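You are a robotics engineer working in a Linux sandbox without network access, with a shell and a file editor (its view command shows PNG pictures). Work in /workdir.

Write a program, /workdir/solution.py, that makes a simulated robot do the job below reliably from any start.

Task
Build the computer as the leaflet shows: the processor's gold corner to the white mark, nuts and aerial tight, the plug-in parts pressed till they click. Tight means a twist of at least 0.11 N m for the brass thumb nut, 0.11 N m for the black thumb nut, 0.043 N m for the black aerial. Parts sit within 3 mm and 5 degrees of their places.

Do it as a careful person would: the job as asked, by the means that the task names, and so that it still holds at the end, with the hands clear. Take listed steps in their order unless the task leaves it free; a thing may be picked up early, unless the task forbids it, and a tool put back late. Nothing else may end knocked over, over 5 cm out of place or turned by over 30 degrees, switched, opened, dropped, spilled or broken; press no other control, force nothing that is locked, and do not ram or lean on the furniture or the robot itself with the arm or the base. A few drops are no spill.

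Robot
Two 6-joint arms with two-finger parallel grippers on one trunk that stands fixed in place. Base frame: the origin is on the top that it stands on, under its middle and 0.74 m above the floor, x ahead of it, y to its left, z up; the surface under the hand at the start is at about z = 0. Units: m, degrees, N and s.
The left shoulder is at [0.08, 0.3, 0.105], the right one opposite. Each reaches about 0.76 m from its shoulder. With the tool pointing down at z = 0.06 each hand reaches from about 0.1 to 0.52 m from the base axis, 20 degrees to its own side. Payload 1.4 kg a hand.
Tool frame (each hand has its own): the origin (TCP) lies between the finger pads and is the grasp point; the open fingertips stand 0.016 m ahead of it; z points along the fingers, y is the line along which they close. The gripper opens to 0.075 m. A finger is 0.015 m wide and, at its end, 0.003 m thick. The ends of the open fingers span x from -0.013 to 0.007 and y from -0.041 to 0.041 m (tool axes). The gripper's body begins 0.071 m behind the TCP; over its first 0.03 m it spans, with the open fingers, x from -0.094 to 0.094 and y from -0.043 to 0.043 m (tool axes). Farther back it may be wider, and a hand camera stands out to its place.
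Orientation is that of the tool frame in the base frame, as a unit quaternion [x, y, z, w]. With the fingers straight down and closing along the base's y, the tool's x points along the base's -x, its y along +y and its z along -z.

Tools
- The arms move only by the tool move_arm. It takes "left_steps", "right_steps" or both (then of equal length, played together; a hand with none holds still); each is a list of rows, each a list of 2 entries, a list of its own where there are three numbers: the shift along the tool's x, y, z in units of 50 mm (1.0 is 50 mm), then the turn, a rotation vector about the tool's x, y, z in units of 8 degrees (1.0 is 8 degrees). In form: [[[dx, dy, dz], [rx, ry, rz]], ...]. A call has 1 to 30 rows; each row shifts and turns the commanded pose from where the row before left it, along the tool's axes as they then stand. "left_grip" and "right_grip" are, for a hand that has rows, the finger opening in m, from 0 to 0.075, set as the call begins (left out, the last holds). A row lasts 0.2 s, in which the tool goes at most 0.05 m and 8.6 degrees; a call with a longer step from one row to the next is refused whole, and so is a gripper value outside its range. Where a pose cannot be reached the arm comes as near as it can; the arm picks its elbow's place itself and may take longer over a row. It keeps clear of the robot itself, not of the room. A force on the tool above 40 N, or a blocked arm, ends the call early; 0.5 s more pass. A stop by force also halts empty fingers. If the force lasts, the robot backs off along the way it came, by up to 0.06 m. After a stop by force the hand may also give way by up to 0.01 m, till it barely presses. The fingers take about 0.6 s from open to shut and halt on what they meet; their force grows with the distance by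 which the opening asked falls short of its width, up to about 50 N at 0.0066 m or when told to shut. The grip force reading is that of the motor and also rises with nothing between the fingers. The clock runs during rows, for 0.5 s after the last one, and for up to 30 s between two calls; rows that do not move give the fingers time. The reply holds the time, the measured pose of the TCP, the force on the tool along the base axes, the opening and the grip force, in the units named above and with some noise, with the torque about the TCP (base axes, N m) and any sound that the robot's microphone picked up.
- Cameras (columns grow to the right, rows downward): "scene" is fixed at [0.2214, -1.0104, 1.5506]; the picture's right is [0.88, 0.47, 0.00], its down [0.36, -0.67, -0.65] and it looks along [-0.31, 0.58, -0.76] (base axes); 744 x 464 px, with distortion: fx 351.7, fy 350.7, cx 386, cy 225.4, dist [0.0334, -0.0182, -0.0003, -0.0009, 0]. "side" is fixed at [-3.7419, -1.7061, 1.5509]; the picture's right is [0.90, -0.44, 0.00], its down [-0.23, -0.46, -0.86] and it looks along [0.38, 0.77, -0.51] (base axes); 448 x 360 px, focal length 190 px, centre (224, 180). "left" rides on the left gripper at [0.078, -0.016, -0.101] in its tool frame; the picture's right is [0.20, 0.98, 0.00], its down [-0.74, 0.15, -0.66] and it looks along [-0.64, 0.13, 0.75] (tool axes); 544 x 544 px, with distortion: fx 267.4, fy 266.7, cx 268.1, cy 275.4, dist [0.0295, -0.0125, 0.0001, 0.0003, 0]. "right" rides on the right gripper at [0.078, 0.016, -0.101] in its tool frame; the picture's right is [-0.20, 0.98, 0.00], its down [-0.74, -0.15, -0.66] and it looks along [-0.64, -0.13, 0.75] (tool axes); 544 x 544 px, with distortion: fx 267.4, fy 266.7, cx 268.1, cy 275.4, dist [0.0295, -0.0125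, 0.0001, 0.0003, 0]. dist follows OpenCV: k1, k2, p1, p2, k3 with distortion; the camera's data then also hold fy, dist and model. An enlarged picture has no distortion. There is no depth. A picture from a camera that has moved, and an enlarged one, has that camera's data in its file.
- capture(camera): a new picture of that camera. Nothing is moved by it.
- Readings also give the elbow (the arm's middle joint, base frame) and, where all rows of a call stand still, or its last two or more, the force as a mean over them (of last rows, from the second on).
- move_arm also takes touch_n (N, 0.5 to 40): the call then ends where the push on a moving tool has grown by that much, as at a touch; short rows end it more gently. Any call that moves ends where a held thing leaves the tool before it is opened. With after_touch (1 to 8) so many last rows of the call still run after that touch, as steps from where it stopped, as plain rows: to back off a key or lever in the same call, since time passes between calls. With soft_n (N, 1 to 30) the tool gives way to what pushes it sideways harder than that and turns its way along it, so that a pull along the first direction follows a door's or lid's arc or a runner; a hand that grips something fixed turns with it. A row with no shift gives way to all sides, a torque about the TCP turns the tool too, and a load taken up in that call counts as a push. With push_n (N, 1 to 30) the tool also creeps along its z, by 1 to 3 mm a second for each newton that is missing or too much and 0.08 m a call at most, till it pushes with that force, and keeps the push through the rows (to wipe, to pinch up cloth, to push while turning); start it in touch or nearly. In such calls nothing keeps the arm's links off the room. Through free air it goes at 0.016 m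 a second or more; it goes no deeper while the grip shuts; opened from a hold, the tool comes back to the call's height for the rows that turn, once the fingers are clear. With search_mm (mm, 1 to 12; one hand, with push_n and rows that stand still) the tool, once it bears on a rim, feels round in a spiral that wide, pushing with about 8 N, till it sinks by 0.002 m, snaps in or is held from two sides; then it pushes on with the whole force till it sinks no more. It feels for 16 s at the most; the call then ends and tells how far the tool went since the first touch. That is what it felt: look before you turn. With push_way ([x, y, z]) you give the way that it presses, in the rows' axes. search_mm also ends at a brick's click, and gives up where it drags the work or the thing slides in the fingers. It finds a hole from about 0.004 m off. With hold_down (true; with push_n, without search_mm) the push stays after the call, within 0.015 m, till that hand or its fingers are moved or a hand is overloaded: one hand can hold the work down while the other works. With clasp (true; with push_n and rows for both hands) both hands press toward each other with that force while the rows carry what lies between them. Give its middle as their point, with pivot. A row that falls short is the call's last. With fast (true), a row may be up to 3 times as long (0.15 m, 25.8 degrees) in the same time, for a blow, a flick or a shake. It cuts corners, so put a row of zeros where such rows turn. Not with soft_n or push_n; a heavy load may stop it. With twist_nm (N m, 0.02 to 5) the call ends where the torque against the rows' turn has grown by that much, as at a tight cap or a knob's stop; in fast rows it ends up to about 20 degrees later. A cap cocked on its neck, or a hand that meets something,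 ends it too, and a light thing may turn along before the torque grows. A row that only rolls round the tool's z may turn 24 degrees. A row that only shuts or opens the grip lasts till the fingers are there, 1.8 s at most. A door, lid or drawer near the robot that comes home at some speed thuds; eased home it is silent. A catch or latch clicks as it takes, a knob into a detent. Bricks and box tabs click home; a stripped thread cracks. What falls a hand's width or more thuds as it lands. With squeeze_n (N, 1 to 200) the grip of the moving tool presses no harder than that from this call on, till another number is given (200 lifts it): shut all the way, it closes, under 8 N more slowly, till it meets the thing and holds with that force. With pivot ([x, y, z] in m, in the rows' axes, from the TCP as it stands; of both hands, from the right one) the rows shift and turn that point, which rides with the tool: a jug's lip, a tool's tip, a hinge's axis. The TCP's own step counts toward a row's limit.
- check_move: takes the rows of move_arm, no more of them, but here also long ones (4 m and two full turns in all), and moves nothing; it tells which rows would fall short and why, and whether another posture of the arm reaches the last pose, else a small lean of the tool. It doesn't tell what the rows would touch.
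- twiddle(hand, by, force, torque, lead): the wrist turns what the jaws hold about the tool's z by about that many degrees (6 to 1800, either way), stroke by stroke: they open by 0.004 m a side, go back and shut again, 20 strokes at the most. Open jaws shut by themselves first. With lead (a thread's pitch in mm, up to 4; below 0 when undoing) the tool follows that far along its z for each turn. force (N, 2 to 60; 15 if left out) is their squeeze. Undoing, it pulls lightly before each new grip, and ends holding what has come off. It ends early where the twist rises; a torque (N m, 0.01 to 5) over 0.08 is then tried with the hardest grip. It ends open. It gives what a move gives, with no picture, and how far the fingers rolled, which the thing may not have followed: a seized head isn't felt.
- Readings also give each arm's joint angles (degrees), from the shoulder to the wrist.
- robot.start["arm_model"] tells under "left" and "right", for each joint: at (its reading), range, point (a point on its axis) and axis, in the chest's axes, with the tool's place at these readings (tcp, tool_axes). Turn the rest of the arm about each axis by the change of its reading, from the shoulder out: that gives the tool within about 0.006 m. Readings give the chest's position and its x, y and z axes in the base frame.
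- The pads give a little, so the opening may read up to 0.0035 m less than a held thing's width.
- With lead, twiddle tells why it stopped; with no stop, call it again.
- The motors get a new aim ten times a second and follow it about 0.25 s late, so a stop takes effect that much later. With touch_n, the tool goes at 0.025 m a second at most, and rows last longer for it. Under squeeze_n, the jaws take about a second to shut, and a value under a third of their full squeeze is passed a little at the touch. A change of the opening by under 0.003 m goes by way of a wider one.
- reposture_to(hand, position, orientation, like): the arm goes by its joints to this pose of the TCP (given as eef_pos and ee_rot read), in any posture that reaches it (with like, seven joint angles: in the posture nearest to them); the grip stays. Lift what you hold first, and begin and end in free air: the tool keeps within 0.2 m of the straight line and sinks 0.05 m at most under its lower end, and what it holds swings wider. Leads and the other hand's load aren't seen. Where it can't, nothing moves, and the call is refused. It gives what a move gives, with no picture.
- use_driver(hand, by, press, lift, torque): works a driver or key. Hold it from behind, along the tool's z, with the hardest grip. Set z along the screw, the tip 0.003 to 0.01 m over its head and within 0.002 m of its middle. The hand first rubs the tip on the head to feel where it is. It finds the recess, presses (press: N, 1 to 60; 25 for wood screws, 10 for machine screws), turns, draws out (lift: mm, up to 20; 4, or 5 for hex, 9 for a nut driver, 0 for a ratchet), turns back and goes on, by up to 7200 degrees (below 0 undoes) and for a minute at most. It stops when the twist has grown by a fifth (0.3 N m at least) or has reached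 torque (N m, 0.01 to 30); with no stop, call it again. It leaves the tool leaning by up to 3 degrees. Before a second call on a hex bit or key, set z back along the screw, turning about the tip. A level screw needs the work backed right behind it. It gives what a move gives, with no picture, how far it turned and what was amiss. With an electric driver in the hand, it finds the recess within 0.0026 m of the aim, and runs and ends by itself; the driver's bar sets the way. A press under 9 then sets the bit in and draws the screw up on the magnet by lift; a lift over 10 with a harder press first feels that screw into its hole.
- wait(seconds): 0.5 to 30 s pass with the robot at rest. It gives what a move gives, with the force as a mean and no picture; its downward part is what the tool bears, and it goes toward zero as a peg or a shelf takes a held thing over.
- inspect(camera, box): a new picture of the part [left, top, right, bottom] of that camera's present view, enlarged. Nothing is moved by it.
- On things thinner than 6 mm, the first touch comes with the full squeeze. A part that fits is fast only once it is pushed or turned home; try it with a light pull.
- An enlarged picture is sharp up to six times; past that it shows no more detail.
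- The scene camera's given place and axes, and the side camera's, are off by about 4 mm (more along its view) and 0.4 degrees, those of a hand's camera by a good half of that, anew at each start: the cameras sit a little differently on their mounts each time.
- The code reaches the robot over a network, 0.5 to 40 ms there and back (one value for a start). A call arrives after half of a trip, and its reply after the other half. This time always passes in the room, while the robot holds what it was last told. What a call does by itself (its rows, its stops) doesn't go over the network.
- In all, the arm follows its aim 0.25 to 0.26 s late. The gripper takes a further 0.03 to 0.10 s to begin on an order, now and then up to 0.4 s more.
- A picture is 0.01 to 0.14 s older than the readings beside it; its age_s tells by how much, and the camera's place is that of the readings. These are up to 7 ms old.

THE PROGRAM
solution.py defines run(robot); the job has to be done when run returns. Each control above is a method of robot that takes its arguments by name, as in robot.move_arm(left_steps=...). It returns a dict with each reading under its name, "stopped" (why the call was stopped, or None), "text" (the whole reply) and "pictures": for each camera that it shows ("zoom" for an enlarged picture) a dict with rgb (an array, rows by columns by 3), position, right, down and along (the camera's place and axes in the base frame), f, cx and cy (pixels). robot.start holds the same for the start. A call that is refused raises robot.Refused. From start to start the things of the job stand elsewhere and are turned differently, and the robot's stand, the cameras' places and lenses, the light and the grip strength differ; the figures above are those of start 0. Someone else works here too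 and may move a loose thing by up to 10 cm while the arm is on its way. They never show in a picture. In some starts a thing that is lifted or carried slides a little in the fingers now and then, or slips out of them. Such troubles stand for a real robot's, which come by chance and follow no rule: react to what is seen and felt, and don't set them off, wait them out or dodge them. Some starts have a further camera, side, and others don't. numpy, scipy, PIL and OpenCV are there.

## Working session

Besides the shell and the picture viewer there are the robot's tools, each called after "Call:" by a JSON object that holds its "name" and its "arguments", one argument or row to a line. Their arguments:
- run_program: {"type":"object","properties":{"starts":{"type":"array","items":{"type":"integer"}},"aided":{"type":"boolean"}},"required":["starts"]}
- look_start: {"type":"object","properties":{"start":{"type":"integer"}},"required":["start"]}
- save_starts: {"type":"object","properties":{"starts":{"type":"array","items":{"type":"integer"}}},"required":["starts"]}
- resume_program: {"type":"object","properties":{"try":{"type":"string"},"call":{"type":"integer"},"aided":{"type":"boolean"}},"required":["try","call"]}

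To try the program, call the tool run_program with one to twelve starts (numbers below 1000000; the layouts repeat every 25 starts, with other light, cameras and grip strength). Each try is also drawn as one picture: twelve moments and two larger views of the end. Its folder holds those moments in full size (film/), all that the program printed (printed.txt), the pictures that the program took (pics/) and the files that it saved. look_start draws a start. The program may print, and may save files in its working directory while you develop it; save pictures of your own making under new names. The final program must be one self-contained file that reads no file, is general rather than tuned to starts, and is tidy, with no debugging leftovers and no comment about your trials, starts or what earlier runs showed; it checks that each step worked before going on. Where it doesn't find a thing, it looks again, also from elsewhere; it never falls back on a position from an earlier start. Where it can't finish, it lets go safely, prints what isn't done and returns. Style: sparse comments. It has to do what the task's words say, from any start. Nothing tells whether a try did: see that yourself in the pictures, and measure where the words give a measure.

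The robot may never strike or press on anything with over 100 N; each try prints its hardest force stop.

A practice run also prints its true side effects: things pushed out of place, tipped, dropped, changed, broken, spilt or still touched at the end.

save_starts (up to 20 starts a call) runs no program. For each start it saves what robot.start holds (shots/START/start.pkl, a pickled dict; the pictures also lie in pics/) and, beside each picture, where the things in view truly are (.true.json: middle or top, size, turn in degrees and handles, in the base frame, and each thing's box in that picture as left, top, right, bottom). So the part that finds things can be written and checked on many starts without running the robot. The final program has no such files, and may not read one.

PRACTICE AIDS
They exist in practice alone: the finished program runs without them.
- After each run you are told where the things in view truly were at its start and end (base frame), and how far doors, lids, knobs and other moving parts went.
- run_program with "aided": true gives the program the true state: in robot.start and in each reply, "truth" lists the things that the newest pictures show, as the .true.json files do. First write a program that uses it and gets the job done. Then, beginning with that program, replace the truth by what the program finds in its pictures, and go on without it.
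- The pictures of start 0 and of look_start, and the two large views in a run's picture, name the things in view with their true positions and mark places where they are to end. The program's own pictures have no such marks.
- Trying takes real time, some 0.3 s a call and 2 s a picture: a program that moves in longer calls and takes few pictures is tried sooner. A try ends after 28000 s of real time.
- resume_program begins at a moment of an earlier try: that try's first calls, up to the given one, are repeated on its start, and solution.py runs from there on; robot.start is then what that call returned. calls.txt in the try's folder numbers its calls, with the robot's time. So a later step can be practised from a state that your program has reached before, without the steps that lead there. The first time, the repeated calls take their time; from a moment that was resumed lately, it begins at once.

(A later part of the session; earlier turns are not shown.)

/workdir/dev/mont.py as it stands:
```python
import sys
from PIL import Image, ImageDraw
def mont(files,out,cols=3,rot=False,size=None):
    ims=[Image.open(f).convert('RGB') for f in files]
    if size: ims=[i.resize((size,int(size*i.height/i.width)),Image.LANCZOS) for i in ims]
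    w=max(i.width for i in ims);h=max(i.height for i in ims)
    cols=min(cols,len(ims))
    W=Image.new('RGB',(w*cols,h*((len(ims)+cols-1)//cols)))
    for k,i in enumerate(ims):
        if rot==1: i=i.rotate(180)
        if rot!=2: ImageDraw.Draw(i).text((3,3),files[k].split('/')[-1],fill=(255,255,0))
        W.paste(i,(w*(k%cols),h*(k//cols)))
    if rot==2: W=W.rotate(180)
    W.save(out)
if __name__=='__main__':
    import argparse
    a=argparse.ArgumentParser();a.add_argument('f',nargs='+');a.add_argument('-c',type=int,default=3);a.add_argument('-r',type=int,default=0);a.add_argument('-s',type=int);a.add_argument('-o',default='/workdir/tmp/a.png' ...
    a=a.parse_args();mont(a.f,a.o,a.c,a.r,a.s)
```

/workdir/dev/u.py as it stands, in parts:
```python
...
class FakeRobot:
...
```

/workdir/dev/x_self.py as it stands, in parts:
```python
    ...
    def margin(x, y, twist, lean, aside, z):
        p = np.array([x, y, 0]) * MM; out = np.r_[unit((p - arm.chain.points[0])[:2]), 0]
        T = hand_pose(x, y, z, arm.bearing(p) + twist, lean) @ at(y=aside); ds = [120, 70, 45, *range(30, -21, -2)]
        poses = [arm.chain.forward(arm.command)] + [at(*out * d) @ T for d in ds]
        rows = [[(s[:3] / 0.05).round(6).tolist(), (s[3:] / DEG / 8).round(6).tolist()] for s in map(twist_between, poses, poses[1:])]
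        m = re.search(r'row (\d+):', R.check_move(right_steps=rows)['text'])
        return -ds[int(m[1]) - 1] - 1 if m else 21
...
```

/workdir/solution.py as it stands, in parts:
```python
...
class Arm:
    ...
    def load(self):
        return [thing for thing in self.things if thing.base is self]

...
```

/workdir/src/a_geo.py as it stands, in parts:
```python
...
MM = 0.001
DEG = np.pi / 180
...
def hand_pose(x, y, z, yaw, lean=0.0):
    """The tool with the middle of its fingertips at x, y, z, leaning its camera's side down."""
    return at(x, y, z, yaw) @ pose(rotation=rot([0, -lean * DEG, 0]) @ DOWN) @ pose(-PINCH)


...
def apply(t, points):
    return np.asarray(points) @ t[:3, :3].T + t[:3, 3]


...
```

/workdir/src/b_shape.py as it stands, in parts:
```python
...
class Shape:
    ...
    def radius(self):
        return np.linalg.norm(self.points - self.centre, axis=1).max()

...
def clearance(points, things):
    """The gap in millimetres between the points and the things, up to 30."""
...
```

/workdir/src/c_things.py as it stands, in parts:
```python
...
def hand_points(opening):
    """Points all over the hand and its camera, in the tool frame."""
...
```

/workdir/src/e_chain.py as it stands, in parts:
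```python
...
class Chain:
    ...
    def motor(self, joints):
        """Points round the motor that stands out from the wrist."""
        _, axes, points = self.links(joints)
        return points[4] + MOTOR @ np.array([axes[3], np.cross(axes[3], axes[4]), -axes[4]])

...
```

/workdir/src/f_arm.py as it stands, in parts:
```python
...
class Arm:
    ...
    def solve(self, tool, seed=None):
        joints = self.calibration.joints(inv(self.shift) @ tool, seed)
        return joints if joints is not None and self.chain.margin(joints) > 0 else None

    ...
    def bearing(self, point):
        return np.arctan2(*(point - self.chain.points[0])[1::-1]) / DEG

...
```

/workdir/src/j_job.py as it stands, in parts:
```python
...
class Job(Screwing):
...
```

```bash
cd /workdir && cat src/g_scene.py
```

```text
# ---------------------------------------------------------------- finding things

TABLE = np.array([[0.03, -0.62], [0.58, 0.62]])
LEAFLET = 0.52
SCAN = ((260, 25, 200), (160, 45, 145), (160, -15, 145), (160, -70, 145), (260, -5, 200), (260, -45, 200))
LEVEL = spread(20, 20, 1.5, 0.3, 0.3, 10)


class Scene:
    """What stands where."""

    def __init__(self, robot):
        self.frame = Thing("frame", frame_shape(), 8)
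        self.stand = Thing("parts stand", stand_shape())
        self.board = Thing("main board", board_shape(), 23.6, 2.5)
        self.processor = Thing("processor", processor_shape(), 16)
        self.sink = Thing("heat sink", sink_shape(), weight=1.0)
        self.fan = Thing("fan", fan_shape())
        self.supply = Thing("power supply", supply_shape(), weight=3.5)
        self.brass = [Thing("brass nut", nut_shape(GOLD)) for _ in range(2)]
        self.black = [Thing("black nut", nut_shape(BLACK)) for _ in range(2)]
        self.memory = [Thing("memory stick", memory_shape(), base=self.stand, local=at(0, y, 8)) for y in (66, 30)]
        self.disks = [Thing("disk", disk_shape(), weight=1.0, base=self.stand, local=at(x, -38, 8)) for x in (24, 66)]
        self.card = Thing("network card", card_shape(), base=self.stand, local=at(-16, -38, 8) @ pose(rotation=rot([0, -3 * DEG, 0])))
        self.stick = Thing("boot stick", stick_shape(), base=self.stand, local=at(-64, -12, 8))
        self.aerial = Thing("aerial", aerial_shape(), base=self.stand, local=at(-64, -62, 8))
        self.fixture = Thing("robot", fixture_shape(), local=np.eye(4))
        self.things = [self.frame, self.stand, self.board, self.processor, self.sink, self.fan, self.supply, *self.brass,
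                       *self.black, *self.memory, *self.disks, self.card, self.stick, self.aerial, self.fixture]
        self.homes = {thing: thing.local for thing in self.things if thing.base is self.stand}
        self.supports = {self.board: rest_shape(), self.processor: block_shape()}
        self.left, self.right = (Arm(robot, side, self.things) for side in ("left", "right"))

    def around(self, thing):
        return [other for other in self.things if other is not thing and other.place is not None
                and np.linalg.norm(other.place[:3, 3] - thing.place[:3, 3]) < 0.25]

    def fit(self, views, thing, prior, reach, anchor=None):
        return fit_edges(views, thing.shape, thing.place, prior, reach, self.around(thing), anchor)

    def detail(self, view, thing):
        return view.detail(thing.shape, thing.place, [other for other in self.around(thing) if other.base is not thing])

    def search(self, views, thing, area=TABLE, prior=LEVEL, count=12):
        """The best fit of a thing that stands anywhere in the area, if there is a good one."""
        before, best = (thing.base, thing.local), None
        taken = [other for other in self.things if other is not thing and other.base is None and other.place is not None
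                 and other.shape.paint]
        places, grain = candidates(views, thing.shape, thing.height * MM, area, count, taken)
        for place in places:
            thing.put(place)
            for view in sorted(views, key=lambda view: -self.detail(view, thing))[:2]:
                thing.put(place)
                fit = self.fit([view], thing, prior, 4 * grain)
                thing.put(fit.place)
                fit.view = view
                if (fit.merit > (best.merit if best else 0.38) and self.detail(view, thing) > 0.35
                        and colour_share(view, thing.shape, fit.place) > 0.45
                        and clearance(apply(fit.place, thing.shape.centre[None]), taken) > 3):
                    best = fit
        thing.base, thing.local = before
        return best

    def find_frame(self, arm, view):
        """Finds the frame in a view whose tilt is not yet known."""
        camera = view.camera
        for tilt in sorted(np.mgrid[-6:7:3, -6:7:3].reshape(2, -1).T, key=np.linalg.norm):
            view.camera = pose(camera[:3, 3], rot(np.r_[tilt, 0] * DEG) @ camera[:3, :3])
            fit = self.search([view], self.frame, prior=spread(30, 30, 15, 3, 3, 10), count=3)
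            if fit and fit.share > 0.75:
                arm.learn(view, self.frame, fit)
                return True
        return False

    def calibrate(self, arm):
        """Looks round the table, and at the frame from several sides; returns the views of the table."""
        arm.travel(arm.polar(260, 0, 200))
        arm.calibrate_mount()
        views = self.scan(arm)
        if not self.find_frame(arm, views[-1]):
            arm.travel(arm.polar(220, -40 * arm.outward, 210))
            if not self.find_frame(arm, arm.look()):
                raise Trouble("the frame is not to be seen")
        for x, y, twist, lean in ((-40, -40, 0, 25), (-40, -30, 70, 0), (-40, -30, -70, 0), (-60, 10, 20, 5)):
            self.frame.put(arm.calibration.marks[self.frame.name][0])
            point = apply(self.frame.place, np.array([x, y + 30 * arm.outward, 0]) * MM)
            arm.travel(arm.viewpoint(point, 240, arm.bearing(point) + twist, lean))
            view = arm.look()
            fit = self.fit([view], self.frame, spread(10, 10, 5, 2, 2, 3), 15)
            if fit.share > 0.7:
                arm.learn(view, self.frame, fit)
        arm.park()
        return views

    def scan(self, arm, turn=0):
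        views = []
        for radius, bearing, height in SCAN:
            arm.travel(arm.polar(radius, (bearing + turn) * arm.outward, height), grip=75)
            views.append(arm.look())
        return views

    def survey(self):
        views = self.calibrate(self.left) + self.calibrate(self.right)
        self.left.calibration.agree(self.frame.name, self.frame.place)
        for thing in (self.board, self.stand, self.supply, self.sink, self.fan, self.processor, *self.brass, *self.black):
            for view in views:
                view.camera = view.arm.calibration.tool(view.joints) @ view.arm.mount
            large = thing in (self.board, self.stand)
            fit = self.search(views, thing, prior=spread(20, 20, 5, 1, 1, 10) if large else LEVEL)
            if fit:
                thing.put(fit.place)
                if large:
                    fit.view.arm.learn(fit.view, thing, fit)
                    thing.put(fit.view.arm.calibration.marks[thing.name][0])
            note("found", thing.name, fit and fit.merit, fit and tp(thing.place))
        for nuts in (self.brass, self.black):
            nuts.sort(key=lambda nut: 0 if nut.place is None else -self.right.radius(nut.place[:3, 3]))

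    def refine(self, views, thing, place):
        """Fits a thing to each view by itself, as no camera's pose is exact, and merges the fits."""
        lever = thing.shape.radius / MM * DEG
        thing.put(place)
        for reach in (2.5 + 4 * lever, 2.5, 2):
            prior = about(pose(thing.shape.centre), np.eye(4), spread(*[reach] * 3, *[reach / lever] * 3))
            fits = [self.fit([view], thing, prior, reach) for view in views]
            weights = [np.linalg.inv(np.linalg.inv(fit.info + prior) + np.linalg.inv(prior) / 8) for fit in fits]
            pull = sum(weight @ twist_between(thing.place, fit.place) for weight, fit in zip(weights, fits))
            thing.put(nudged(thing.place, np.linalg.solve(sum(weights), pull)))
        fits = [self.fit([view], thing, spread(1, 1, 1, 0.4, 0.4, 0.4), 2) for view in views]
        count = sum(fit.count for fit in fits)
        coloured = np.mean([colour_share(view, thing.shape, fit.place) for view, fit in zip(views, fits)]) > 0.4
        return Fit(thing.place, count=count, merit=coloured * sum(fit.merit * fit.count for fit in fits) / (count + 10))

    def identify(self, views, thing, places):
        """The fits of a thing at the places and of their look-alikes, the best first."""
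        def evidence(fit):
            thing.put(fit.place)
            sunk = -min(thing.shape.lowest(fit.place) / MM, clearance(apply(fit.place, thing.shape.corners), self.around(thing)))
            return (fit.merit - 0.2 - 0.04 * np.clip(sunk - 1.5, 0, 5)) * fit.count

        fits = []
        for place, turn in itertools.product(places, thing.shape.lookalikes()):
            guess = raised(place @ turn, max(-thing.shape.lowest(place @ turn) / MM, 0))
            if not any(thing.shape.coincides(guess, fit.place) for fit in fits):
                fits.append(self.refine(views, thing, guess))
        return sorted(fits, key=evidence, reverse=True)

    def circle(self, arm, point, distance, points=None):
        """Views of a point from several sides, enlarged round the points if any are given."""
        aim, views = arm.polar(np.clip(arm.radius(point), 150, 430), arm.bearing(point), point[2] / MM)[:3, 3], []
        for twist, lean in ((70, 5), (0, 25), (0, 0), (-70, 5)):
            with contextlib.suppress(Trouble):
                arm.travel(arm.viewpoint(aim, distance, arm.bearing(aim) + twist, lean), grip=75)
                views.append(arm.look(points))
        if not views:
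            raise Trouble(f"the {arm.side} arm cannot look there")
        return views

    def examine(self, arm, thing, places):
        """Looks closely at the places, which lie together; tells whether the thing is there, and takes in how it lies."""
        shape, before = thing.shape, (thing.place, thing.base)
        views = self.circle(arm, apply(places[0], shape.centre), 215 + shape.radius / MM, apply(places[0], shape.points))
        fit = self.identify(views, thing, places)[0]
        note("examine", thing.name, fit.merit, fit.count, tp(fit.place))
        if fit.merit < 0.45:
            thing.put(*before)
        elif before[1] and shape.coincides(before[0], fit.place):
            thing.put(*before)
        else:
            thing.put(shape.rested(fit.place))
            truth(self, thing)
        return fit.merit >= 0.45

    def find(self, arm, thing):
        """Looks for a part that is not where it was: first nearby, then all over the arm's side of the table."""
        last = (arm if thing.place is None else thing).place[:3, 3] * [1, 1, 0]
        grid = [arm.polar(radius, bearing, 0)[:3, 3] for radius, step in ((170, 45), (330, 25)) for bearing in range(-2 * step, 3 * step, step)]
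        for point in [last] + sorted(grid, key=lambda point: np.linalg.norm(point - last)):
            thing.put(None)
            views = self.circle(arm, point, 270)
            fits = self.identify(views, thing, Hunt(views, thing.shape, arm.surroundings(self.fixture)).poses(point, 6))
            for _ in range(2):
                note("find", thing.name, *([fits[0].merit, fits[0].count, tp(fits[0].place)] if fits else []))
                thing.put(None)
                near = [fit for fit in fits if np.linalg.norm(apply(fit.place - fits[0].place, thing.shape.centre)) < thing.shape.radius]
                if any(fit.merit > 0.4 for fit in near) and self.examine(arm, thing, [fit.place for fit in near[:4]]):
                    return
                fits = [fit for fit in fits if fit not in near]
        raise Trouble(f"the {thing.name} is not to be seen")

    def find_stand(self, arm, stand):
        for turn in (0, 12, -12):
            fit = self.search(self.scan(arm, turn), stand)
            if fit:
                stand.put(fit.place)
                return
        raise Trouble(f"the {stand.name} is not to be seen")
```

```bash
cd /workdir && cat src/f_arm.py
```

```text
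# ---------------------------------------------------------------- arms

SLACK = np.array([0.6, 0.6, 0.08]) * DEG
FRICTION = 0.28 * DEG
ROW_GRAIN = np.repeat([0.1 * MM, 0.01 * DEG], 3)
ROW_UNITS = np.repeat([50 * MM, 8 * DEG], 3)
CRAMPED, ROOMY = 140, 190  # mm from the arm's foot


class Trouble(Exception):
    """A step did not go as it should."""


class Arm:
    def __init__(self, robot, side, things):
        self.robot, self.side, self.things = robot, side, things
        self.outward = 1 if side == "left" else -1
        self.chain = Chain(robot.start["arm_model"][side], np.array(robot.start["chest position"]))
        self.calibration = Calibration(self.chain)
        self.shift = np.eye(4)
        self.trim = np.zeros(6)
        self.heard = ""
        self.parked = False
        self.absorb(robot.start)
        self.command, self.aim = self.joints, self.chain.forward(self.joints)
        picture = robot.start["pictures"][side]
        axes = Rotation.from_matrix(np.array([picture["right"], picture["down"], picture["along"]]).T)
        self.mount = inv(self.chain.forward(self.joints)) @ pose(picture["position"], axes.as_matrix())
        self.lens = View(picture, np.eye(4))

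    def absorb(self, reply):
        reading = pose(reply[f"{self.side}_eef_pos"], Rotation.from_quat(reply[f"{self.side}_ee_rot"]).as_matrix())
        rounded = np.array(reply[f"{self.side}_joint angles"])[MOVING_JOINTS] * DEG
        exact = self.chain.inverse(reading, rounded)
        self.joints = rounded if exact is None else exact
        self.opening = reply[f"{self.side}_opening"]
        self.force = np.array(reply[f"{self.side}_contact_force"])
        self.torque = np.array(reply[f"{self.side}_ft_torque"])
        self.heard += reply.get("text", "")
        self.refresh()

    def refresh(self):
        self.place = self.shift @ self.calibration.tool(self.joints)

    def load(self):
        return [thing for thing in self.things if thing.base is self]

    def surroundings(self, *without):
        return [thing for thing in self.things if thing.place is not None and thing.base is not self and thing not in without]

    def solve(self, tool, seed=None):
        joints = self.calibration.joints(inv(self.shift) @ tool, seed)
        return joints if joints is not None and self.chain.margin(joints) > 0 else None

    def eased(self, tool):
        """Joint angles for a pose, with the tool leaning outward as far as that takes."""
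        axis = unit(np.cross(tool[:3, 3] - self.chain.points[0], UP))
        for lean in range(0, 75, 3):
            joints = self.solve(pose(tool[:3, 3], rot(axis * lean * DEG) @ tool[:3, :3]))
            if joints is not None and self.chain.margin(joints) > 1.5:
                return joints
        return None

    def between(self, stations, pace, swing=7):
        """Joint angles through the stations, at most pace millimetres and swing degrees a row."""
        path = []
        for a, b in zip(stations, stations[1:]):
            speed = max(np.linalg.norm(self.chain.jacobian(joints)[:3] @ (b - a)) for joints in (a, (a + b) / 2, b))
            turn = max(np.linalg.norm(self.chain.jacobian(joints)[3:] @ (b - a)) for joints in (a, b))
            count = int(max(speed / MM / pace, turn / DEG / swing, np.abs(b - a).max() / DEG / (1.3 * swing))) + 1
            path += [a + (b - a) * (k + 1) / count for k in range(count)]
        return path

    def rows(self, path):
        """The rows along a path and the pose that they add up to; the robot rounds them, so each makes up for the last."""
        rows, aim = [], self.aim
        for last, joints in zip([self.command, *path], path):
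            step = (twist_between(aim, self.chain.forward(joints)) / ROW_GRAIN).round() * ROW_GRAIN * (not np.allclose(last, joints))
            rows.append((step / ROW_UNITS).reshape(2, 3).tolist())
            aim = nudged(aim, step)
        return {f"{self.side}_steps": rows}, aim

    def allows(self, stations):
        """Whether the arm stays clear of the robot itself on its way through the stations."""
        path = self.between([self.command, *stations], 40, 20)
        path = path[::-1 - len(path) // 30][::-1]
        return "would meet" not in self.robot.check_move(**self.rows(path)[0])["text"]

    def send(self, stations, pace=30, rest=2, grip=None, **options):
        """Commands the joints through the stations."""
        path = self.between([self.command, *stations], pace, 21 if options.get("fast") else 7)
        path += [[self.command, *stations][-1]] * rest
        if grip is not None:
            options[f"{self.side}_grip"] = float(np.clip(grip * MM, 0, 0.075))
        while path:
            rows, aim = self.rows(path[:30])
            reply = self.robot.move_arm(**rows, **options)
            self.command, self.aim, path = path[:30][-1], aim, path[30:]
            self.absorb(reply)
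            if reply["stopped"] or "out of reach" in reply["text"]:
                self.regain()
                path[:1] = self.between([self.command, *path[:1]], pace)
            for part in self.load():
                if self.opening < 3 * MM:
                    part.base = part.local = None
                    raise Trouble(f"the {part.name} slipped out of the fingers")
            if reply["stopped"] and (self.load() or "left the tool" not in reply["stopped"]):
                raise Trouble(f"the {self.side} arm was stopped")

    def regain(self):
        """Makes the commanded pose known again, as a stop of either arm resets it."""
        self.command, self.aim = self.joints, self.chain.forward(self.joints)
        with contextlib.suppress(self.robot.Refused):
            self.absorb(self.robot.reposture_to(hand=self.side, position=self.aim[:3, 3].tolist(),
                                                orientation=Rotation.from_matrix(self.aim[:3, :3]).as_quat().tolist(),
                                                like=np.insert(self.joints / DEG, 2, 0).tolist()))

    def go(self, *tools, **options):
        """Moves in straight lines through the poses."""
        stations, last = [], self.shift @ self.calibration.tool(self.command - self.trim)
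        for tool in tools:
            step = twist_between(last, tool)
            count = int(max(np.linalg.norm(step[:3]) / (10 * MM), np.linalg.norm(step[3:]) / (6.8 * DEG))) + 1
            for k in range(count):
                stations.append(self.solve(nudged(last, step * (k + 1) / count), (stations or [self.command])[-1]))
                if stations[-1] is None:
                    raise Trouble(f"the {self.side} arm cannot reach that far")
            last = tool
        self.send([joints + self.trim for joints in stations], **options)

    def grip(self, opening, **options):
        self.send([], rest=5, grip=opening, **options)

    def climb(self, joints, height, straight=False):
        """Joint angles on the way up to a height, which unless straight swings away from the arm's own foot."""
        tool, stations = self.shift @ self.calibration.tool(joints), [joints]
        start, outward = tool[2, 3] / MM, unit((tool[:3, 3] - self.chain.points[0]) * [1, 1, 0])
        if start < height:
            for level in np.linspace(start, height, int((height - start) / 20) + 2)[1:]:
                aside = 0 if straight else np.clip(2 * (level - max(start, 60)), 0, max(ROOMY - self.radius(tool[:3, 3]), 0))
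                swing = rot(np.cross(outward, UP) * np.clip(-outward @ tool[:3, 2], 0, 0.25 * aside * DEG))
                stations.append(self.eased(pose(tool[:3, 3] + (outward * aside + UP * (level - start)) * MM, swing @ tool[:3, :3])))
        return [station for station in stations if station is not None]

    def approach(self, tool):
        """Joint angles on the way down to a pose, if there are any."""
        low, high = self.solve(tool), self.eased(raised(tool, 45))
        return [] if low is None or high is None else [*self.climb(high, 180)[::-1], low]

    def swept(self, stations, points):
        """Where points of the hand, and the wrist's motor, pass on the way through the stations."""
        return np.vstack([np.vstack([apply(self.calibration.tool(joints), points), self.chain.motor(joints)[::2]])
                          for joints in self.between([stations[0], *stations], 15)])

    def travel(self, tool, grip=None):
        """Goes up, over whatever is in the way, and down to the pose."""
        if self.parked:
            self.regain()
        self.shift = np.eye(4)
        self.refresh()
        goal = self.solve(tool)
        goal = self.eased(tool) if goal is None else goal
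        if goal is None:
            raise Trouble(f"the {self.side} arm cannot reach that far")
        points = np.vstack([hand_points(0.075)[::3], *(apply(part.local, part.shape.points) for part in self.load())])
        for height in (90, 120, 150, 180, 220, 260):
            up, down = self.climb(self.joints, height), self.climb(goal, height)
            swept = self.swept([up[-1], down[-1]], points)
            if swept[:, 2].min() > 60 * MM and clearance(swept, self.surroundings()) > 22 and self.allows([*up, down[-1]]):
                break
        self.trim = self.sag(goal) - self.drag(goal)
        self.parked = False
        pace = 30 if min(self.radius(end[:3, 3]) for end in (self.place, tool)) > CRAMPED else 12
        legs = [(up[1:], 0, None), (down[::-1], 3, grip)] if grip and up[1:] else [(up[1:] + down[::-1], 3, grip)]
        for stations, rest, opening in legs:
            self.send([joints + self.trim for joints in stations], pace, rest, opening)

    def strain(self, joints, force, point):
        """The offsets of the joints' commands that exert an upward force at a point in the tool's axes."""
        lever = self.chain.forward(joints)[:3, :3] @ point
        return self.chain.jacobian(joints).T @ np.r_[UP, np.cross(lever, UP)] * force / STIFFNESS

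    def drag(self, joints):
        """The offsets of the joints' commands that overcome their friction on the way up."""
        return FRICTION * np.tanh(2 * np.linalg.solve(self.chain.jacobian(joints), np.r_[UP, 0, 0, 0]))

    def sag(self, joints):
        return sum((self.strain(joints, part.weight, part.local[:3, 3]) for part in self.load()), np.zeros(6))

    def steer(self, tool, point, free=True):
        """Trims the command so that a point in the tool's axes comes to rest where it would with the tool at this pose."""
        miss = apply(tool, point) - apply(self.place, point)
        turn = rotvec(tool[:3, :3] @ self.place[:3, :3].T)
        turn = (turn - turn.clip(-SLACK, SLACK)) * [free, free, 1]
        wanted = np.r_[miss.clip(-4 * MM, 4 * MM) * [1, 1, 0.8 * free] - np.cross(turn, self.place[:3, :3] @ point), turn]
        self.trim = (self.trim + 0.7 * np.linalg.solve(self.chain.jacobian(self.joints), wanted)).clip(-5 * DEG, 5 * DEG)
        return miss / MM

    def settle(self, tool, point, heights, free=True):
        """Comes down to a pose in small steps, which keeps the joints' friction on one side; returns the last miss."""
        for height in heights:
            self.go(raised(tool, height), pace=6, rest=1)
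            miss = self.steer(raised(tool, height), point, free)
            note("  settle", height, -miss, -rotvec(tool[:3, :3] @ self.place[:3, :3].T) / DEG, self.force)
            if not free and miss[2] < -2:
                break
        return miss

    def arrive(self, tool, point, tolerance):
        """Comes to rest at a pose, as nearly as it can without bearing on anything; returns the miss."""
        miss, sunk = self.settle(tool, point, [0]), 0
        for _ in range(7):
            sunk -= miss[2]
            if np.abs(miss).max() < tolerance or sunk > 14:
                break
            if miss[2] > tolerance:
                self.go(raised(tool, 7), pace=6, rest=0)
            miss = self.settle(tool, point, [0])
        return np.abs(miss).max()

    def above(self, tool, point):
        return (apply(self.place, point) - apply(tool, point))[2] / MM

    def press(self, tool, point, force):
        """Pushes straight down at a point in the tool's axes; returns how far that stays above its place."""
        joints = self.solve(raised(tool, self.above(tool, point)), self.joints)
        self.send([joints + self.trim + self.strain(joints, -force, point)], pace=4, rest=1)
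        note("  press", force, (apply(self.place, point) - apply(tool, point)) / MM, -rotvec(tool[:3, :3] @ self.place[:3, :3].T) / DEG, self.force)
        return self.above(tool, point)

    def look(self, points=None, box=None):
        """A view from the hand's camera, enlarged round the points if any are given."""
        camera = self.place @ self.mount
        if points is not None:
            size = len(self.lens.rgb)
            pixels = self.lens.pixels(apply(inv(camera), points)).clip(0, size)
            half = np.clip(np.ptp(pixels, axis=0).max() / 2 + 25, 60, size / 2)
            middle = np.clip((pixels.min(0) + pixels.max(0)) / 2, half, size - half)
            box = np.r_[middle - half, middle + half].round().tolist() if half < 0.4 * size else None
        if box is None:
            view = View(self.robot.capture(camera=self.side)["pictures"][self.side], camera)
        else:
            view = View(self.robot.inspect(camera=self.side, box=box)["pictures"]["zoom"], camera)
        view.mask_hand(self.mount, self.opening)
        view.arm, view.joints = self, self.joints
        return view

    def learn(self, view, thing, fit):
        """Improves the calibration by a sight of a thing that stands level and still."""
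        level = at(*fit.place[:2, 3] / MM, thing.height, yaw_of(fit.place))
        self.calibration.add(thing.name, level, spread(30, 30, 1, 0.1, 0.1, 10), view.joints,
                             self.mount @ inv(view.camera) @ fit.place, fit.info)
        self.refresh()

    def calibrate_mount(self):
        self.grip(60)
        view = View(self.robot.inspect(camera=self.side, box=[170, 190, 370, 390])["pictures"]["zoom"], np.eye(4))
        fit = fit_edges([view], finger_shape(self.opening), inv(self.mount), spread(2, 2, 2, 0.25, 0.25, 0.25), 7)
        if fit.share > 0.4:
            self.mount = inv(fit.place)

    def viewpoint(self, point, distance, yaw, lean):
        """The tool's pose that puts a point in the part of the picture which the fingers leave free."""
        tool = hand_pose(0, 0, 0, yaw, lean)
        for _ in range(3):
            tool[:3, 3] = point - tool[:3, :3] @ apply(self.mount, unit(np.array([0, -0.5, 1])) * distance * MM)
            joints = self.eased(tool)
            tool = tool if joints is None else self.shift @ self.calibration.tool(joints)
        return tool

    def radius(self, point):
        return np.linalg.norm((point - self.chain.points[0])[:2]) / MM

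    def bearing(self, point):
        return np.arctan2(*(point - self.chain.points[0])[1::-1]) / DEG

    def polar(self, radius, bearing, height, lean=0, twist=0):
        return pose(self.chain.points[0] * [1, 1, 0], rot(UP * bearing * DEG)) @ hand_pose(radius, 0, height, twist, lean)

    def park(self):
        if not self.parked:
            self.travel(self.polar(200, 40 * self.outward, 200, 12))
        self.parked = True
```

```bash
cd /workdir && cat src/e_chain.py; grep -n "def fixture_shape" -A14 src/c_things.py; grep -n "def hand_points" -B22 -A14 src/*.py | cut -d- -f3- ; grep -n "def hand_pose" -A6 src/*.py; sed -n 120,200p dev/u.py; cat dev/t_crowd.py
```

```text
# ---------------------------------------------------------------- kinematics

MOVING_JOINTS = [0, 1, 3, 4, 5, 6]
STIFFNESS = np.array([80.0, 80.0, 80.0, 10.0, 10.0, 10.0])
MOTOR = np.array([(x, y, z) for x, y in ring(36, 30) for z in range(0, 66, 8)]) * MM


class Chain:
    """One arm's joints, as the robot describes them."""

    def __init__(self, model, chest):
        self.home = np.array(model["at"])[MOVING_JOINTS] * DEG
        self.limits = np.array(model["range"])[MOVING_JOINTS] * DEG
        self.points = np.array(model["point"])[MOVING_JOINTS] + chest
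        self.axes = unit(np.array(model["axis"])[MOVING_JOINTS])
        self.tool = pose(np.array(model["tcp"]) + chest, Rotation.from_matrix(np.array(model["tool_axes"]).T).as_matrix())

    def links(self, joints):
        """The tool's pose, and each joint's axis and point."""
        moved, axes, points = np.eye(4), [], []
        for axis, point, angle in zip(self.axes, self.points, joints - self.home):
            axes.append(moved[:3, :3] @ axis)
            points.append(apply(moved, point))
            turn = rot(axis * angle)
            moved = moved @ pose(point - turn @ point, turn)
        return moved @ self.tool, np.array(axes), np.array(points)

    def forward(self, joints):
        return self.links(joints)[0]

    def motor(self, joints):
        """Points round the motor that stands out from the wrist."""
        _, axes, points = self.links(joints)
        return points[4] + MOTOR @ np.array([axes[3], np.cross(axes[3], axes[4]), -axes[4]])

    def jacobian(self, joints):
        tool, axes, points = self.links(joints)
        return np.vstack([np.cross(axes, tool[:3, 3] - points).T, axes.T])

    def inverse(self, target, seed=None):
        joints = self.home.copy() if seed is None else seed.copy()
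        for _ in range(30):
            tool, axes, points = self.links(joints)
            error = np.r_[target[:3, 3] - tool[:3, 3], cv2.Rodrigues(target[:3, :3] @ tool[:3, :3].T)[0].ravel()]
            if np.abs(error).max() < 2e-5:
                return wrap(joints, 2 * np.pi)
            jacobian = np.vstack([np.cross(axes, tool[:3, 3] - points).T, axes.T])
            step = jacobian.T @ np.linalg.solve(jacobian @ jacobian.T + 1e-6 * np.eye(6), error)
            joints = joints + step * min(1, 0.3 / np.abs(step).max())
        return None

    def margin(self, joints):
        """Degrees to the nearest joint limit or to a stretched elbow."""
        return min((joints - self.limits[:, 0]).min(), (self.limits[:, 1] - joints).min(), (joints[2] - 26 * DEG) / 2) / DEG


class Calibration:
    """Learns from sights of still things how the true tool pose differs from the motors' readings."""

    DOUBT = np.r_[np.array([0.5, 0.5, 0.5, 1.8, 1.8, 1.8, 0.3, 0.3, 0.1, 0.2, 0.2]) * DEG, np.full(3, 1.5 * MM)]
    SAG = np.r_[np.array([0, 0.4, 0.3, -0.6, 0, 0, 0, -1.0, 0, 0, 0]) * DEG, np.zeros(3)]
    PLAY = np.linalg.inv(spread(0.5, 0.5, 0.5, 0.17, 0.17, 0.17))

    def __init__(self, chain):
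        self.chain = chain
        self.errors = self.SAG.copy()
        self.origin = np.eye(4)
        self.base = self.base_for(self.errors)
        self.marks = {}
        self.sights = []

    def base_for(self, errors):
        tilt = rot(errors[6:9])
        at_home = self.chain.forward(self.chain.home + errors[:6])[:3, 3]
        return self.origin @ pose(self.chain.tool[:3, 3] - tilt @ at_home + errors[11:], tilt)

    def flange(self):
        return pose(rotation=rot([*self.errors[9:11], 0]))

    def tool(self, joints):
        return self.base @ self.chain.forward(joints + self.errors[:6]) @ self.flange()

    def joints(self, tool, seed=None):
        found = self.chain.inverse(inv(self.base) @ tool @ inv(self.flange()), seed)
        return None if found is None else found - self.errors[:6]

    def add(self, name, place, prior, joints, seen, info):
        """Takes in that the thing near place was seen at this pose in the tool frame."""
        self.marks.setdefault(name, [place, place, prior])
        self.sights.append((name, joints, seen, np.linalg.inv(info + spread(20, 20, 20, 5, 5, 5))))
        for _ in range(2):
            self.improve()

    def agree(self, name, place):
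        """Takes over the other arm's idea of where a thing stands."""
        self.origin = place @ inv(self.marks[name][0]) @ self.origin
        self.marks[name][:2] = place, place
        self.base = self.base_for(self.errors)

    def improve(self):
        count, names = len(self.errors), list(self.marks)
        normal, pull = np.zeros((count + 6 * len(names),) * 2), np.zeros(count + 6 * len(names))
        normal[:count, :count] = np.diag(self.DOUBT ** -2)
        pull[:count] = (self.SAG - self.errors) / self.DOUBT ** 2
        spans = {name: slice(count + 6 * k, count + 6 * k + 6) for k, name in enumerate(names)}
        for name, (place, anchor, prior) in self.marks.items():
            normal[spans[name], spans[name]] = prior
            pull[spans[name]] = prior @ twist_between(place, anchor)
        at_home = self.chain.jacobian(self.chain.home)[:3]
        for name, joints, seen, doubt in self.sights:
            place, tool = self.marks[name][0], self.tool(joints)
            measured = place @ inv(seen)
            miss = np.r_[measured[:3, 3] - tool[:3, 3], rotvec(measured[:3, :3] @ tool[:3, :3].T)]
            carried = np.block([[place[:3, :3], np.cross(place[:3, :3].T, tool[:3, 3] - place[:3, 3]).T],
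                                [np.zeros((3, 3)), place[:3, :3]]])
            slope = np.zeros((6, len(pull)))
            slope[:, :6] = self.chain.jacobian(joints)
            slope[:3, :6] -= at_home
            slope[:, 6:9] = np.vstack([np.cross(np.eye(3), tool[:3, 3] - self.chain.tool[:3, 3]).T, np.eye(3)])
            slope[3:, 9:11] = tool[:3, :2]
            slope[:3, 11:count] = np.eye(3)
            slope[:, spans[name]] = -carried
            weight = np.linalg.inv(carried @ doubt @ carried.T + self.PLAY)
            weight /= 1 + miss @ weight @ miss / 100
            normal += slope.T @ weight @ slope
            pull += slope.T @ weight @ miss
        step = np.linalg.solve(normal, pull)
        self.errors = self.errors + step[:count]
        self.base = self.base_for(self.errors)
        for name, mark in self.marks.items():
            mark[0] = nudged(mark[0], step[spans[name]])
46:def fixture_shape():
47-    """The robot's own pole and the feet of its arms."""
48-    shape = Shape(20).rod(0, 0, 52, 0, 500)
49-    for y in (-300, 300):
50-        shape.rod(60, y, 45, 0, 145).box(60, y, 72, 200, 0, 1)
51-    return shape
52-
53-
54-def rest_shape():
55-    """What the main board lies on, in the board's frame."""
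56-    return Shape(3).box(0, 0, 140, 140, -23.6, -17.6).box(0, -45, 140, 10, -17.6, -2).box(0, 45, 140, 10, -17.6, -2)
57-
58-
59-def block_shape():
60-    """What the processor lies on, in the processor's frame."""

def finger_shape(opening):
    """The outline of the fingers as their own camera sees it, in the tool frame."""
    shape = Shape(1.5)
    for side in (-1, 1):
        for chain in (((6.8, 2.67, 15.25), (7.33, 7.32, -13), (8.4, 19.44, -45)),
                      ((6.8, 0.25, 15.25), (-5.96, 0.25, 14.9), (-26.74, 0.25, -13), (-43.1, 1.73, -30))):
            corners = [(x, side * (opening / MM / 2 + y), z) for x, y, z in chain]
            for a, b in zip(corners, corners[1:]):
                shape.line(a, b)
    return shape


def finger_blocks(opening):
    """Convex pieces of both fingers, each as its eight corners in the tool frame."""
    sections = ((15.5, -6, 7, 2.8), (-13, -27, 7.5, 7.5), (-40, -56, 9, 18), (-53, -94, 9.5, 23.5), (-70, -94, 10, 28))
    rings = [[np.array([(x, side * (opening / MM / 2 + y), z) for x in (back, front) for y in (0, thick)]) * MM
              for z, back, front, thick in sections] for side in (-1, 1)]
    return [np.vstack(pair) for ring in rings for pair in zip(ring, ring[1:])]


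@functools.lru_cache
src/c_things.py:26:def hand_points(opening):
    """Points all over the hand and its camera, in the tool frame."""
    def fill(corners, counts):
        weights = [np.c_[1 - part, part] for part in map(lambda n: np.linspace(0, 1, n), counts)]
        return np.einsum("ai,bj,ck,ijkd->abcd", *weights, corners.reshape(2, 2, 2, 3)).reshape(-1, 3)

    points = [fill(block, (count, 7, 2)) for block, count in zip(finger_blocks(opening), (10, 8, 8, 4) * 2)]
    for xs, ys, zs in (((-94, 12), (-45, 45), (-71, -90)), ((-94, -15), (-30, 30), (-90, -140)),
                       ((72, 102), (-30, 30), (-95, -127))):
        points.append(fill(np.array([(x, y, z) for x in xs for y in ys for z in zs]) * MM, (7, 9, 3)))
    return np.vstack(points)


ROUND = 15
BOARD_HOLES = ((-77, 77), (77, -77), (77, 77), (-60, -77))
src/a_geo.py:47:def hand_pose(x, y, z, yaw, lean=0.0):
src/a_geo.py-48-    """The tool with the middle of its fingertips at x, y, z, leaning its camera's side down."""
src/a_geo.py-49-    return at(x, y, z, yaw) @ pose(rotation=rot([0, -lean * DEG, 0]) @ DOWN) @ pose(-PINCH)
src/a_geo.py-50-
src/a_geo.py-51-
src/a_geo.py-52-def inv(t):
src/a_geo.py-53-    return pose(-t[:3, :3].T @ t[:3, 3], t[:3, :3].T)
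def calls(run): return stream(rundir(run)+'/calls.pkl')
def kept(run): return stream(rundir(run)+'/keep.pkl')
def loadc(run):
    L=loadv(run); obs=[o for o in pickle.load(open('/workdir/tmp/obs.pkl','rb')) if o['run']==run]
    s=pickle.load(open(f"/workdir/shots/{run.split('start')[1]}/start.pkl",'rb'))
    for side in NOM:
        cal=Calibration(Chain(s['arm_model'][side],np.array([0,0,.105])))
        for o in obs:
            if o['side']==side: cal.add(o['tag'],o['P']@at(z=3*(o['tag']=='frame')),spread(1,1,1,.1,.1,.3),cal.chain.inverse(o['tool']),o['mount']@o['rel'],o['info'])
        for e in L:
            if e['side']==side: e['tool']=cal.tool(cal.chain.inverse(pose(e['p'],e['R']))); e['v'].camera=e['tool']@e['mount']; e['cal']=cal
    return L
def groups_for(tag,name,S,runs=(1,4,20),n=0,off=np.eye(4),prior=(2,2,1.5,.25,.25,2)):
    G=[]
    for r in runs:
        L=loadc(f'008_start{r}')
        for a,b in pairs(L,tag):
            P=min(find(L,name,None),key=lambda P:np.linalg.norm(b['v'].project(P[:3,3])-272))@off
            f=fit_edges([b['v']],S,P,spread(*prior),4)
            G.append(dict(views=[b['v']],place=f.place,anchor=P,prior=spread(*prior)))
    return G
class FakeRobot:
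    def __init__(s,n=1): s.start=pickle.load(open(f'/workdir/shots/{n}/start.pkl','rb'))
def layout(n):
    import json
    out={}
    for t in {(t['name'],tuple(t['centre'])):t for f in glob.glob(f'/workdir/shots/{n}/pics/000_*.true.json') for t in json.load(open(f))['things'] if 'centre' in t and 'foot_top_z' in t}.values():
        out.setdefault(t['name'],[]).append(at(t['centre'][0]*1000,t['centre'][1]*1000,t['foot_top_z'][0]*1000,t['yaw']+90))
    return out
def picmap(run):
    fs=sorted((int(p.split('/')[-1].split('_')[0]),p) for p in glob.glob(rundir(run)+'/pics/*.png'))
    ks=[c[0] for c in calls(run) if c[1] in ('capture','inspect') and 'pictures' in c[3]]
    return dict(zip(ks[::-1],[p for n,p in fs][::-1]))
def views(run, only=None):
    d=rundir(run); C={c[0]:c for c in calls(run)}; out=[]
    pics=picmap(run)
    ks=[k for k in kept(run) if k['tag']=='view']; off=0
    for k in ks:
        if only is not None and k['call'] not in only: continue
        o=C[k['call']][3]; p=dict(list(o['pictures'].values())[0]); p['rgb']=cv2.imread(pics[k['call']+off])[...,::-1]
        v=View(p,k['camera']); v.mask_hand(k['mount'],k['opening']); v.__dict__.update({a:b for a,b in k.items() if a!='camera'}); v.truth=o.get('truth'); out.append(v)
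    return out
def tp(t): return tw(np.r_[t[:3, 3], rotvec(t)])
class Replay:
    class Refused(Exception): pass
    def __init__(s,run):
        s.C=calls(run); s.k=0; s.pics=picmap(run); s.start=s.fill(0); s.truth={}
        for c in s.C:
            for t in c[3].get('truth') or []: s.truth.setdefault(t['name'],{})[tuple(np.round(t['centre'][:2],2))]=at(t['centre'][0]*1000,t['centre'][1]*1000,t['foot_top_z'][0]*1000,t['yaw']+90)
    def fill(s,k):
        o=s.C[k][3]
        for n,p in o.get('pictures',{}).items():
            f=s.pics.get(k); p['rgb']=cv2.imread(f)[...,::-1] if f else np.zeros((544,544,3),np.uint8)
        return o
    def __getattr__(s,name):
        def call(**kw):
            if name=='check_move': return {'text':''}
            if name in('capture','inspect'):
                s.k+=1
                while s.C[s.k][1] not in ('capture','inspect'): s.k+=1
            else:
                while s.k+1<len(s.C) and s.C[s.k+1][1] not in ('capture','inspect'): s.k+=1
                if s.C[s.k][1] in ('capture','inspect'): raise EOFError
            return s.fill(s.k)
        return call
def note(*a): print(*[np.round(x, 2).tolist() if isinstance(x, (np.ndarray, float)) else x for x in a])

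SHAPES={t.name:t.shape for t in Scene(FakeRobot()).things}
def overlay(v,names=None,k=1):
    its=[(SHAPES[n],p) for n,p,h in v.things if p is not None and n in SHAPES and n!='robot' and (names is None or n in names)]
    return draw(v,its,k)[::-1,::-1]
def peek(run,cs=None,last=6,names=None,raw=False,out='a',cols=3,scale=1,gamma=.8):
    ks=[k['call'] for k in kept(run) if k['tag']=='view']; vs=views(run,cs or ks[-last:])
    after={k['view']:k for k in kept(run) if k['tag']=='after'}
    for v in vs:
        if v.call in after: v.things=after[v.call]['things']; v.camera=after[v.call]['camera']
    show([(255*(v.rgb[::-1,::-1]/255.)**gamma).astype(np.uint8) if raw else overlay(v,names) for v in vs],labels=[v.call for v in vs],out=out,cols=cols,scale=scale)
def track(run,side):
    C=calls(run); s=C[0][3]; ch=Chain(s['arm_model'][side],np.array(s['chest position']))
    rd=lambda o:pose(o[side+'_eef_pos'],Rotation.from_quat(o[side+'_ee_rot']).as_matrix())
    T=rd(s); out=[]
from u import *
import u,sys,time
u.note=lambda *a:None
mode=sys.argv[1]; rng=np.random.default_rng(1); res=[]
for i in range(int(sys.argv[2])):
    job=jobat('037_start131',300); arm=job.right
    job.board.put(job.frame.place@at(0,55,11.6),job.frame)
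    part=job.brass[1]; sh=part.shape; job.brass[0].put(job.frame.place@at(-77,132,11.1),job.frame)
    lie=lambda x,y,yaw: sh.grounded(at(x,y,0,yaw)@pose(rotation=rot([90*DEG,0,0]))@pose(-sh.centre))
    kind=i%4
    job.black[1].put(at(194,-347,0)); job.black[0].put(lie(269,-386,rng.uniform(0,360)) if kind==0 else at(269,-386,0))
    other=[job.black[0],job.black[0],job.supply,job.stand][kind]
    a=rng.uniform(0,2*np.pi) if kind<3 else rng.uniform(.7*np.pi,1.5*np.pi); yaw=rng.uniform(0,360); c=apply(other.place,other.shape.centre)[:2]/MM
    for r in range(15,200):
        P=lie(*(c+r*np.array([np.cos(a),np.sin(a)])),yaw)
        if clearance(apply(P,sh.points),[other])>0.3: break
    part.put(None)
    if clearance(apply(P,sh.points),arm.surroundings())<0: continue
    part.put(P)
    h=dataclasses.replace(BRASS_NUT,leans=(8,))
    if mode=='z': h=dataclasses.replace(h,pinches=[*h.pinches,(15,Z,(0,0,7.5))])
    t=time.time(); m=job.plan(arm,part,h,job.frame.place@at(77,-22,11.1))
    print(i,kind,tp(P)[:2].round(),round(arm.radius(P[:3,3])),'NONE' if m.grip is None else f'{m.cost:.0f} w{m.grip.width:g}',round(time.time()-t),'s',flush=True)
```

```bash
cd /workdir && grep -n "def jobat" -A22 dev/u.py; cat dev/x_self.py; ./py <<'E'
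job=Job(FakeRobot(10)); R,L=job.right,job.left
print(R.chain.points/MM, R.chain.limits/DEG)
for name,arm,leans in (('R',R,range(-20,-75,-10)),('L',L,range(20,85,10))):
  for x,y in ((110,-271),(110,-300),(110,-330),(125,-300),(140,-300),(125,-340),(110,-240)):
    out=[]
    for lean in leans:
        best=None
        for tw_ in range(-180,180,15):
            p=np.array([x,y,0])*MM
            T=hand_pose(x,y,12,arm.bearing(p)+tw_,lean if abs(tw_)<=90 else -lean)
            j=arm.solve(T)
            if j is None: continue
            hp=apply(T,hand_points(0.03))
            c=clearance(np.vstack([hp,arm.chain.motor(j)]),[job.fixture])
            if hp[:,2].min()>0 and (best is None or c>best[0]): best=(round(c),tw_,round(arm.chain.margin(j)))
        out.append(f'{lean}:{best}')
    print(name,x,y,round(R.radius(np.array([x,y,0])*MM)),*out)
E
```

```text
280:def jobat(run,call):
281-    """the job's state at the last view before a call"""
282-    k=[k for k in kept(run) if k['tag']=='after' and k['call']<=call][-1]; job=Job(FakeRobot())
283-    job.things+=[Thing('support',(rest_shape() if p[2,3]>.02 else block_shape())) for n,p,h in k['things'][len(job.things):]]
284-    for t,(n,p,h) in zip(job.things,k['things']): t.put(p)
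285-    return job
286-FakeRobot.check_move=lambda s,**k:{'text':''}
287-def track(run,side):
288-    C=calls(run); s=C[0][3]; ch=Chain(s['arm_model'][side],np.array(s['chest position']))
289-    rd=lambda o:pose(o[side+'_eef_pos'],Rotation.from_quat(o[side+'_ee_rot']).as_matrix())
290-    T=rd(s); out=[]
291-    for n,name,kw,o in C[1:]:
292-        if name=='reposture_to' and kw['hand']==side: T=pose(kw['position'],Rotation.from_quat(kw['orientation']).as_matrix())
293-        if side+'_steps' in kw and name=='move_arm' and 'text' in o:
294-            for a,b in kw[side+'_steps']: T=T@pose(np.array(a)*.05,rot(np.array(b)*8*DEG))
295-            q0=np.array(o[side+'_joint angles'])[MOVING_JOINTS]*DEG
296-            a,b=ch.inverse(T,q0),ch.inverse(rd(o),q0)
297-            if a is not None and b is not None: out.append((n,a/DEG,b/DEG,q0/DEG,o))
298-    return ch,out


def x_self(job):
    import re
    arm = job.right; R = job.right.robot._r
    def margin(x, y, twist, lean, aside, z):
        p = np.array([x, y, 0]) * MM; out = np.r_[unit((p - arm.chain.points[0])[:2]), 0]
        T = hand_pose(x, y, z, arm.bearing(p) + twist, lean) @ at(y=aside); ds = [120, 70, 45, *range(30, -21, -2)]
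        poses = [arm.chain.forward(arm.command)] + [at(*out * d) @ T for d in ds]
        rows = [[(s[:3] / 0.05).round(6).tolist(), (s[3:] / DEG / 8).round(6).tolist()] for s in map(twist_between, poses, poses[1:])]
        m = re.search(r'row (\d+):', R.check_move(right_steps=rows)['text'])
        return -ds[int(m[1]) - 1] - 1 if m else 21
    for opening in (30, 75):
        arm.grip(opening)
        note(opening, [margin(114, -368, t, -36, a, 13) for t in range(-30, 76, 15) for a in (-20, 0)])
    for x, y in ((114, -368), (111, -225), (124, -245), (134, -356), (131, -325), (148, -326)):
        for lean in (-24, -30, -36):
            for aside in (-20, 0, 20):
                keep('m', x=x, y=y, lean=lean, aside=aside, m=[[margin(x, y, t, lean, aside, z) for z in (13, 45)] for t in range(-60, 61, 15)])
    raise SystemError
[[  59.8 -300.    64.2]
 [  79.8 -299.8  105.1]
 [ 196.8 -299.   341.8]
 [ 447.8 -297.2  366.6]
 [ 485.6 -297.   291.7]
 [ 445.2 -297.1  257.3]] [[-148.  173.]
 [ -88.  118.]
 [   2.  175.]
 [ -88.   88.]
 [   2.  178.]
 [-118.  118.]]
R 110 -271 58 -20:(-12, 60, 22) -30:(-3, 0, 21) -40:None -50:None -60:None -70:None
R 110 -300 50 -20:(-12, 30, 22) -30:(-6, 0, 21) -40:None -50:None -60:None -70:None
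R 110 -330 58 -20:(-12, 60, 22) -30:(-3, 0, 21) -40:None -50:None -60:None -70:None
R 125 -300 65 -20:(-9, 75, 23) -30:(0, 0, 21) -40:None -50:None -60:None -70:None
R 140 -300 80 -20:(4, -75, 24) -30:(5, 0, 21) -40:None -50:None -60:None -70:None
R 125 -340 76 -20:(1, 75, 24) -30:(4, 0, 21) -40:None -50:None -60:None -70:None
R 110 -240 78 -20:(2, -75, 24) -30:(3, -15, 21) -40:None -50:None -60:None -70:None
L 110 -271 58 20:None 30:(-3, 120, 7) 40:(-23, -45, 14) 50:(0, -60, 10) 60:None 70:None 80:None
L 110 -300 50 20:None 30:None 40:(-34, -15, 16) 50:(-24, -45, 14) 60:None 70:None 80:None
L 110 -330 58 20:None 30:None 40:(-35, -15, 5) 50:(-25, -45, 1) 60:None 70:None 80:None
L 125 -300 65 20:None 30:None 40:(-23, -30, 11) 50:(-15, -45, 14) 60:None 70:None 80:None
L 140 -300 80 20:None 30:None 40:(-11, 0, 16) 50:(-2, -45, 13) 60:None 70:None 80:None
L 125 -340 76 20:None 30:None 40:None 50:(-14, -30, 10) 60:None 70:None 80:None
L 110 -240 78 20:(-8, 120, 7) 30:(3, 120, 8) 40:(1, -45, 22) 50:(3, -60, 19) 60:None 70:None 80:None
```

```bash
cd /workdir && cmp solution.py solution_043.py && cmp solution.py runs/043_start311/solution.py && echo same && python - <<'E'
import json,glob,numpy as np,cv2
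def pics(s,kind):
    fs=glob.glob(f'runs/043_start{s}/pics/*_{kind}.json')
    return sorted(fs,key=lambda f:int(f.split('/')[-1].split('_')[0]))
def cam(f):
    d=json.load(open(f)); return d,np.array([d['right'],d['down'],d['along']]),np.array(d['position'])
tiles=[]
for s in range(300,312):
    if s==310: continue
    c=[]
    for f in pics(s,'left'):
        d,R,p=cam(f); q=R@(np.array([.35,.083,.027])-p)
        if 0<q[2]<.24 and np.abs(q[:2]/q[2]).max()<.6: c.append((int(f.split('/')[-1].split('_')[0]),round(float(q[2]),3)))
    print(s,c)
E
```

```text
same
300 [(29, 0.172), (39, 0.23), (108, 0.133), (111, 0.129), (133, 0.144), (686, 0.153), (690, 0.149), (709, 0.172), (728, 0.175), (732, 0.168), (754, 0.179), (1116, 0.18), (1120, 0.175), (1137, 0.194)]
301 [(39, 0.23), (109, 0.129), (112, 0.123), (134, 0.138), (370, 0.155), (374, 0.149), (393, 0.174), (426, 0.176), (430, 0.17), (451, 0.184), (786, 0.189), (790, 0.181), (817, 0.202)]
302 [(29, 0.177), (39, 0.236), (108, 0.135), (111, 0.129), (133, 0.142), (456, 0.152), (460, 0.145), (479, 0.171), (498, 0.174), (502, 0.168), (524, 0.179), (1388, 0.187), (1392, 0.181), (1422, 0.201)]
303 [(29, 0.172), (39, 0.232), (109, 0.137), (113, 0.132), (134, 0.146), (494, 0.152), (498, 0.146), (516, 0.169), (536, 0.172), (540, 0.166), (562, 0.177), (884, 0.178), (888, 0.173), (905, 0.191)]
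304 [(29, 0.18), (39, 0.231), (108, 0.143), (111, 0.136), (132, 0.153), (703, 0.15), (707, 0.145), (725, 0.17), (745, 0.175), (749, 0.171), (774, 0.183), (1082, 0.176), (1086, 0.172), (1119, 0.189)]
305 [(28, 0.176), (39, 0.235), (109, 0.133), (112, 0.128), (137, 0.143), (363, 0.153), (367, 0.148), (385, 0.171), (407, 0.182), (411, 0.176), (433, 0.188), (750, 0.178), (754, 0.172), (787, 0.19)]
306 [(39, 0.226), (109, 0.131), (113, 0.123), (133, 0.137), (412, 0.152), (416, 0.148), (435, 0.169), (455, 0.178), (459, 0.171), (480, 0.183), (790, 0.186), (794, 0.178), (817, 0.197)]
307 [(29, 0.18), (39, 0.232), (108, 0.148), (111, 0.137), (132, 0.153), (420, 0.152), (424, 0.145), (443, 0.169), (465, 0.18), (506, 0.181), (511, 0.177), (532, 0.187), (846, 0.185), (850, 0.178), (867, 0.201)]
308 [(28, 0.178), (39, 0.227), (109, 0.142), (112, 0.136), (134, 0.151), (439, 0.153), (443, 0.144), (463, 0.17), (500, 0.172), (504, 0.165), (526, 0.177), (845, 0.178), (849, 0.172), (866, 0.19)]
309 [(29, 0.176), (39, 0.23), (108, 0.139), (111, 0.134), (131, 0.15), (409, 0.151), (413, 0.146), (432, 0.169), (452, 0.171), (456, 0.165), (477, 0.175), (780, 0.178), (784, 0.172), (801, 0.191)]
311 [(29, 0.175), (39, 0.23), (109, 0.139), (112, 0.131), (134, 0.147), (390, 0.152), (394, 0.148), (413, 0.17), (483, 0.171), (487, 0.164), (509, 0.177), (807, 0.179), (811, 0.173), (828, 0.19)]
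```

```bash
cd /workdir && F=""; for p in 300:710 301:394 302:480 303:517 304:726 305:386 306:436 307:444 308:464 309:433 311:414; do F="$F runs/043_start${p%:*}/pics/${p#*:}_zoom.png"; done; python dev/mont.py $F -c 4 -s 380 -r 1 -o tmp/a.png
F=""; for s in 300 301 302 303 304 305 306 307 308 309 311; do F="$F runs/043_start$s/pics/$(ls runs/043_start$s/pics | grep right.png | sort -n | tail -1)"; done; python dev/mont.py $F -c 4 -s 400 -r 1 -o tmp/b.png
```

```text
(no output)
```

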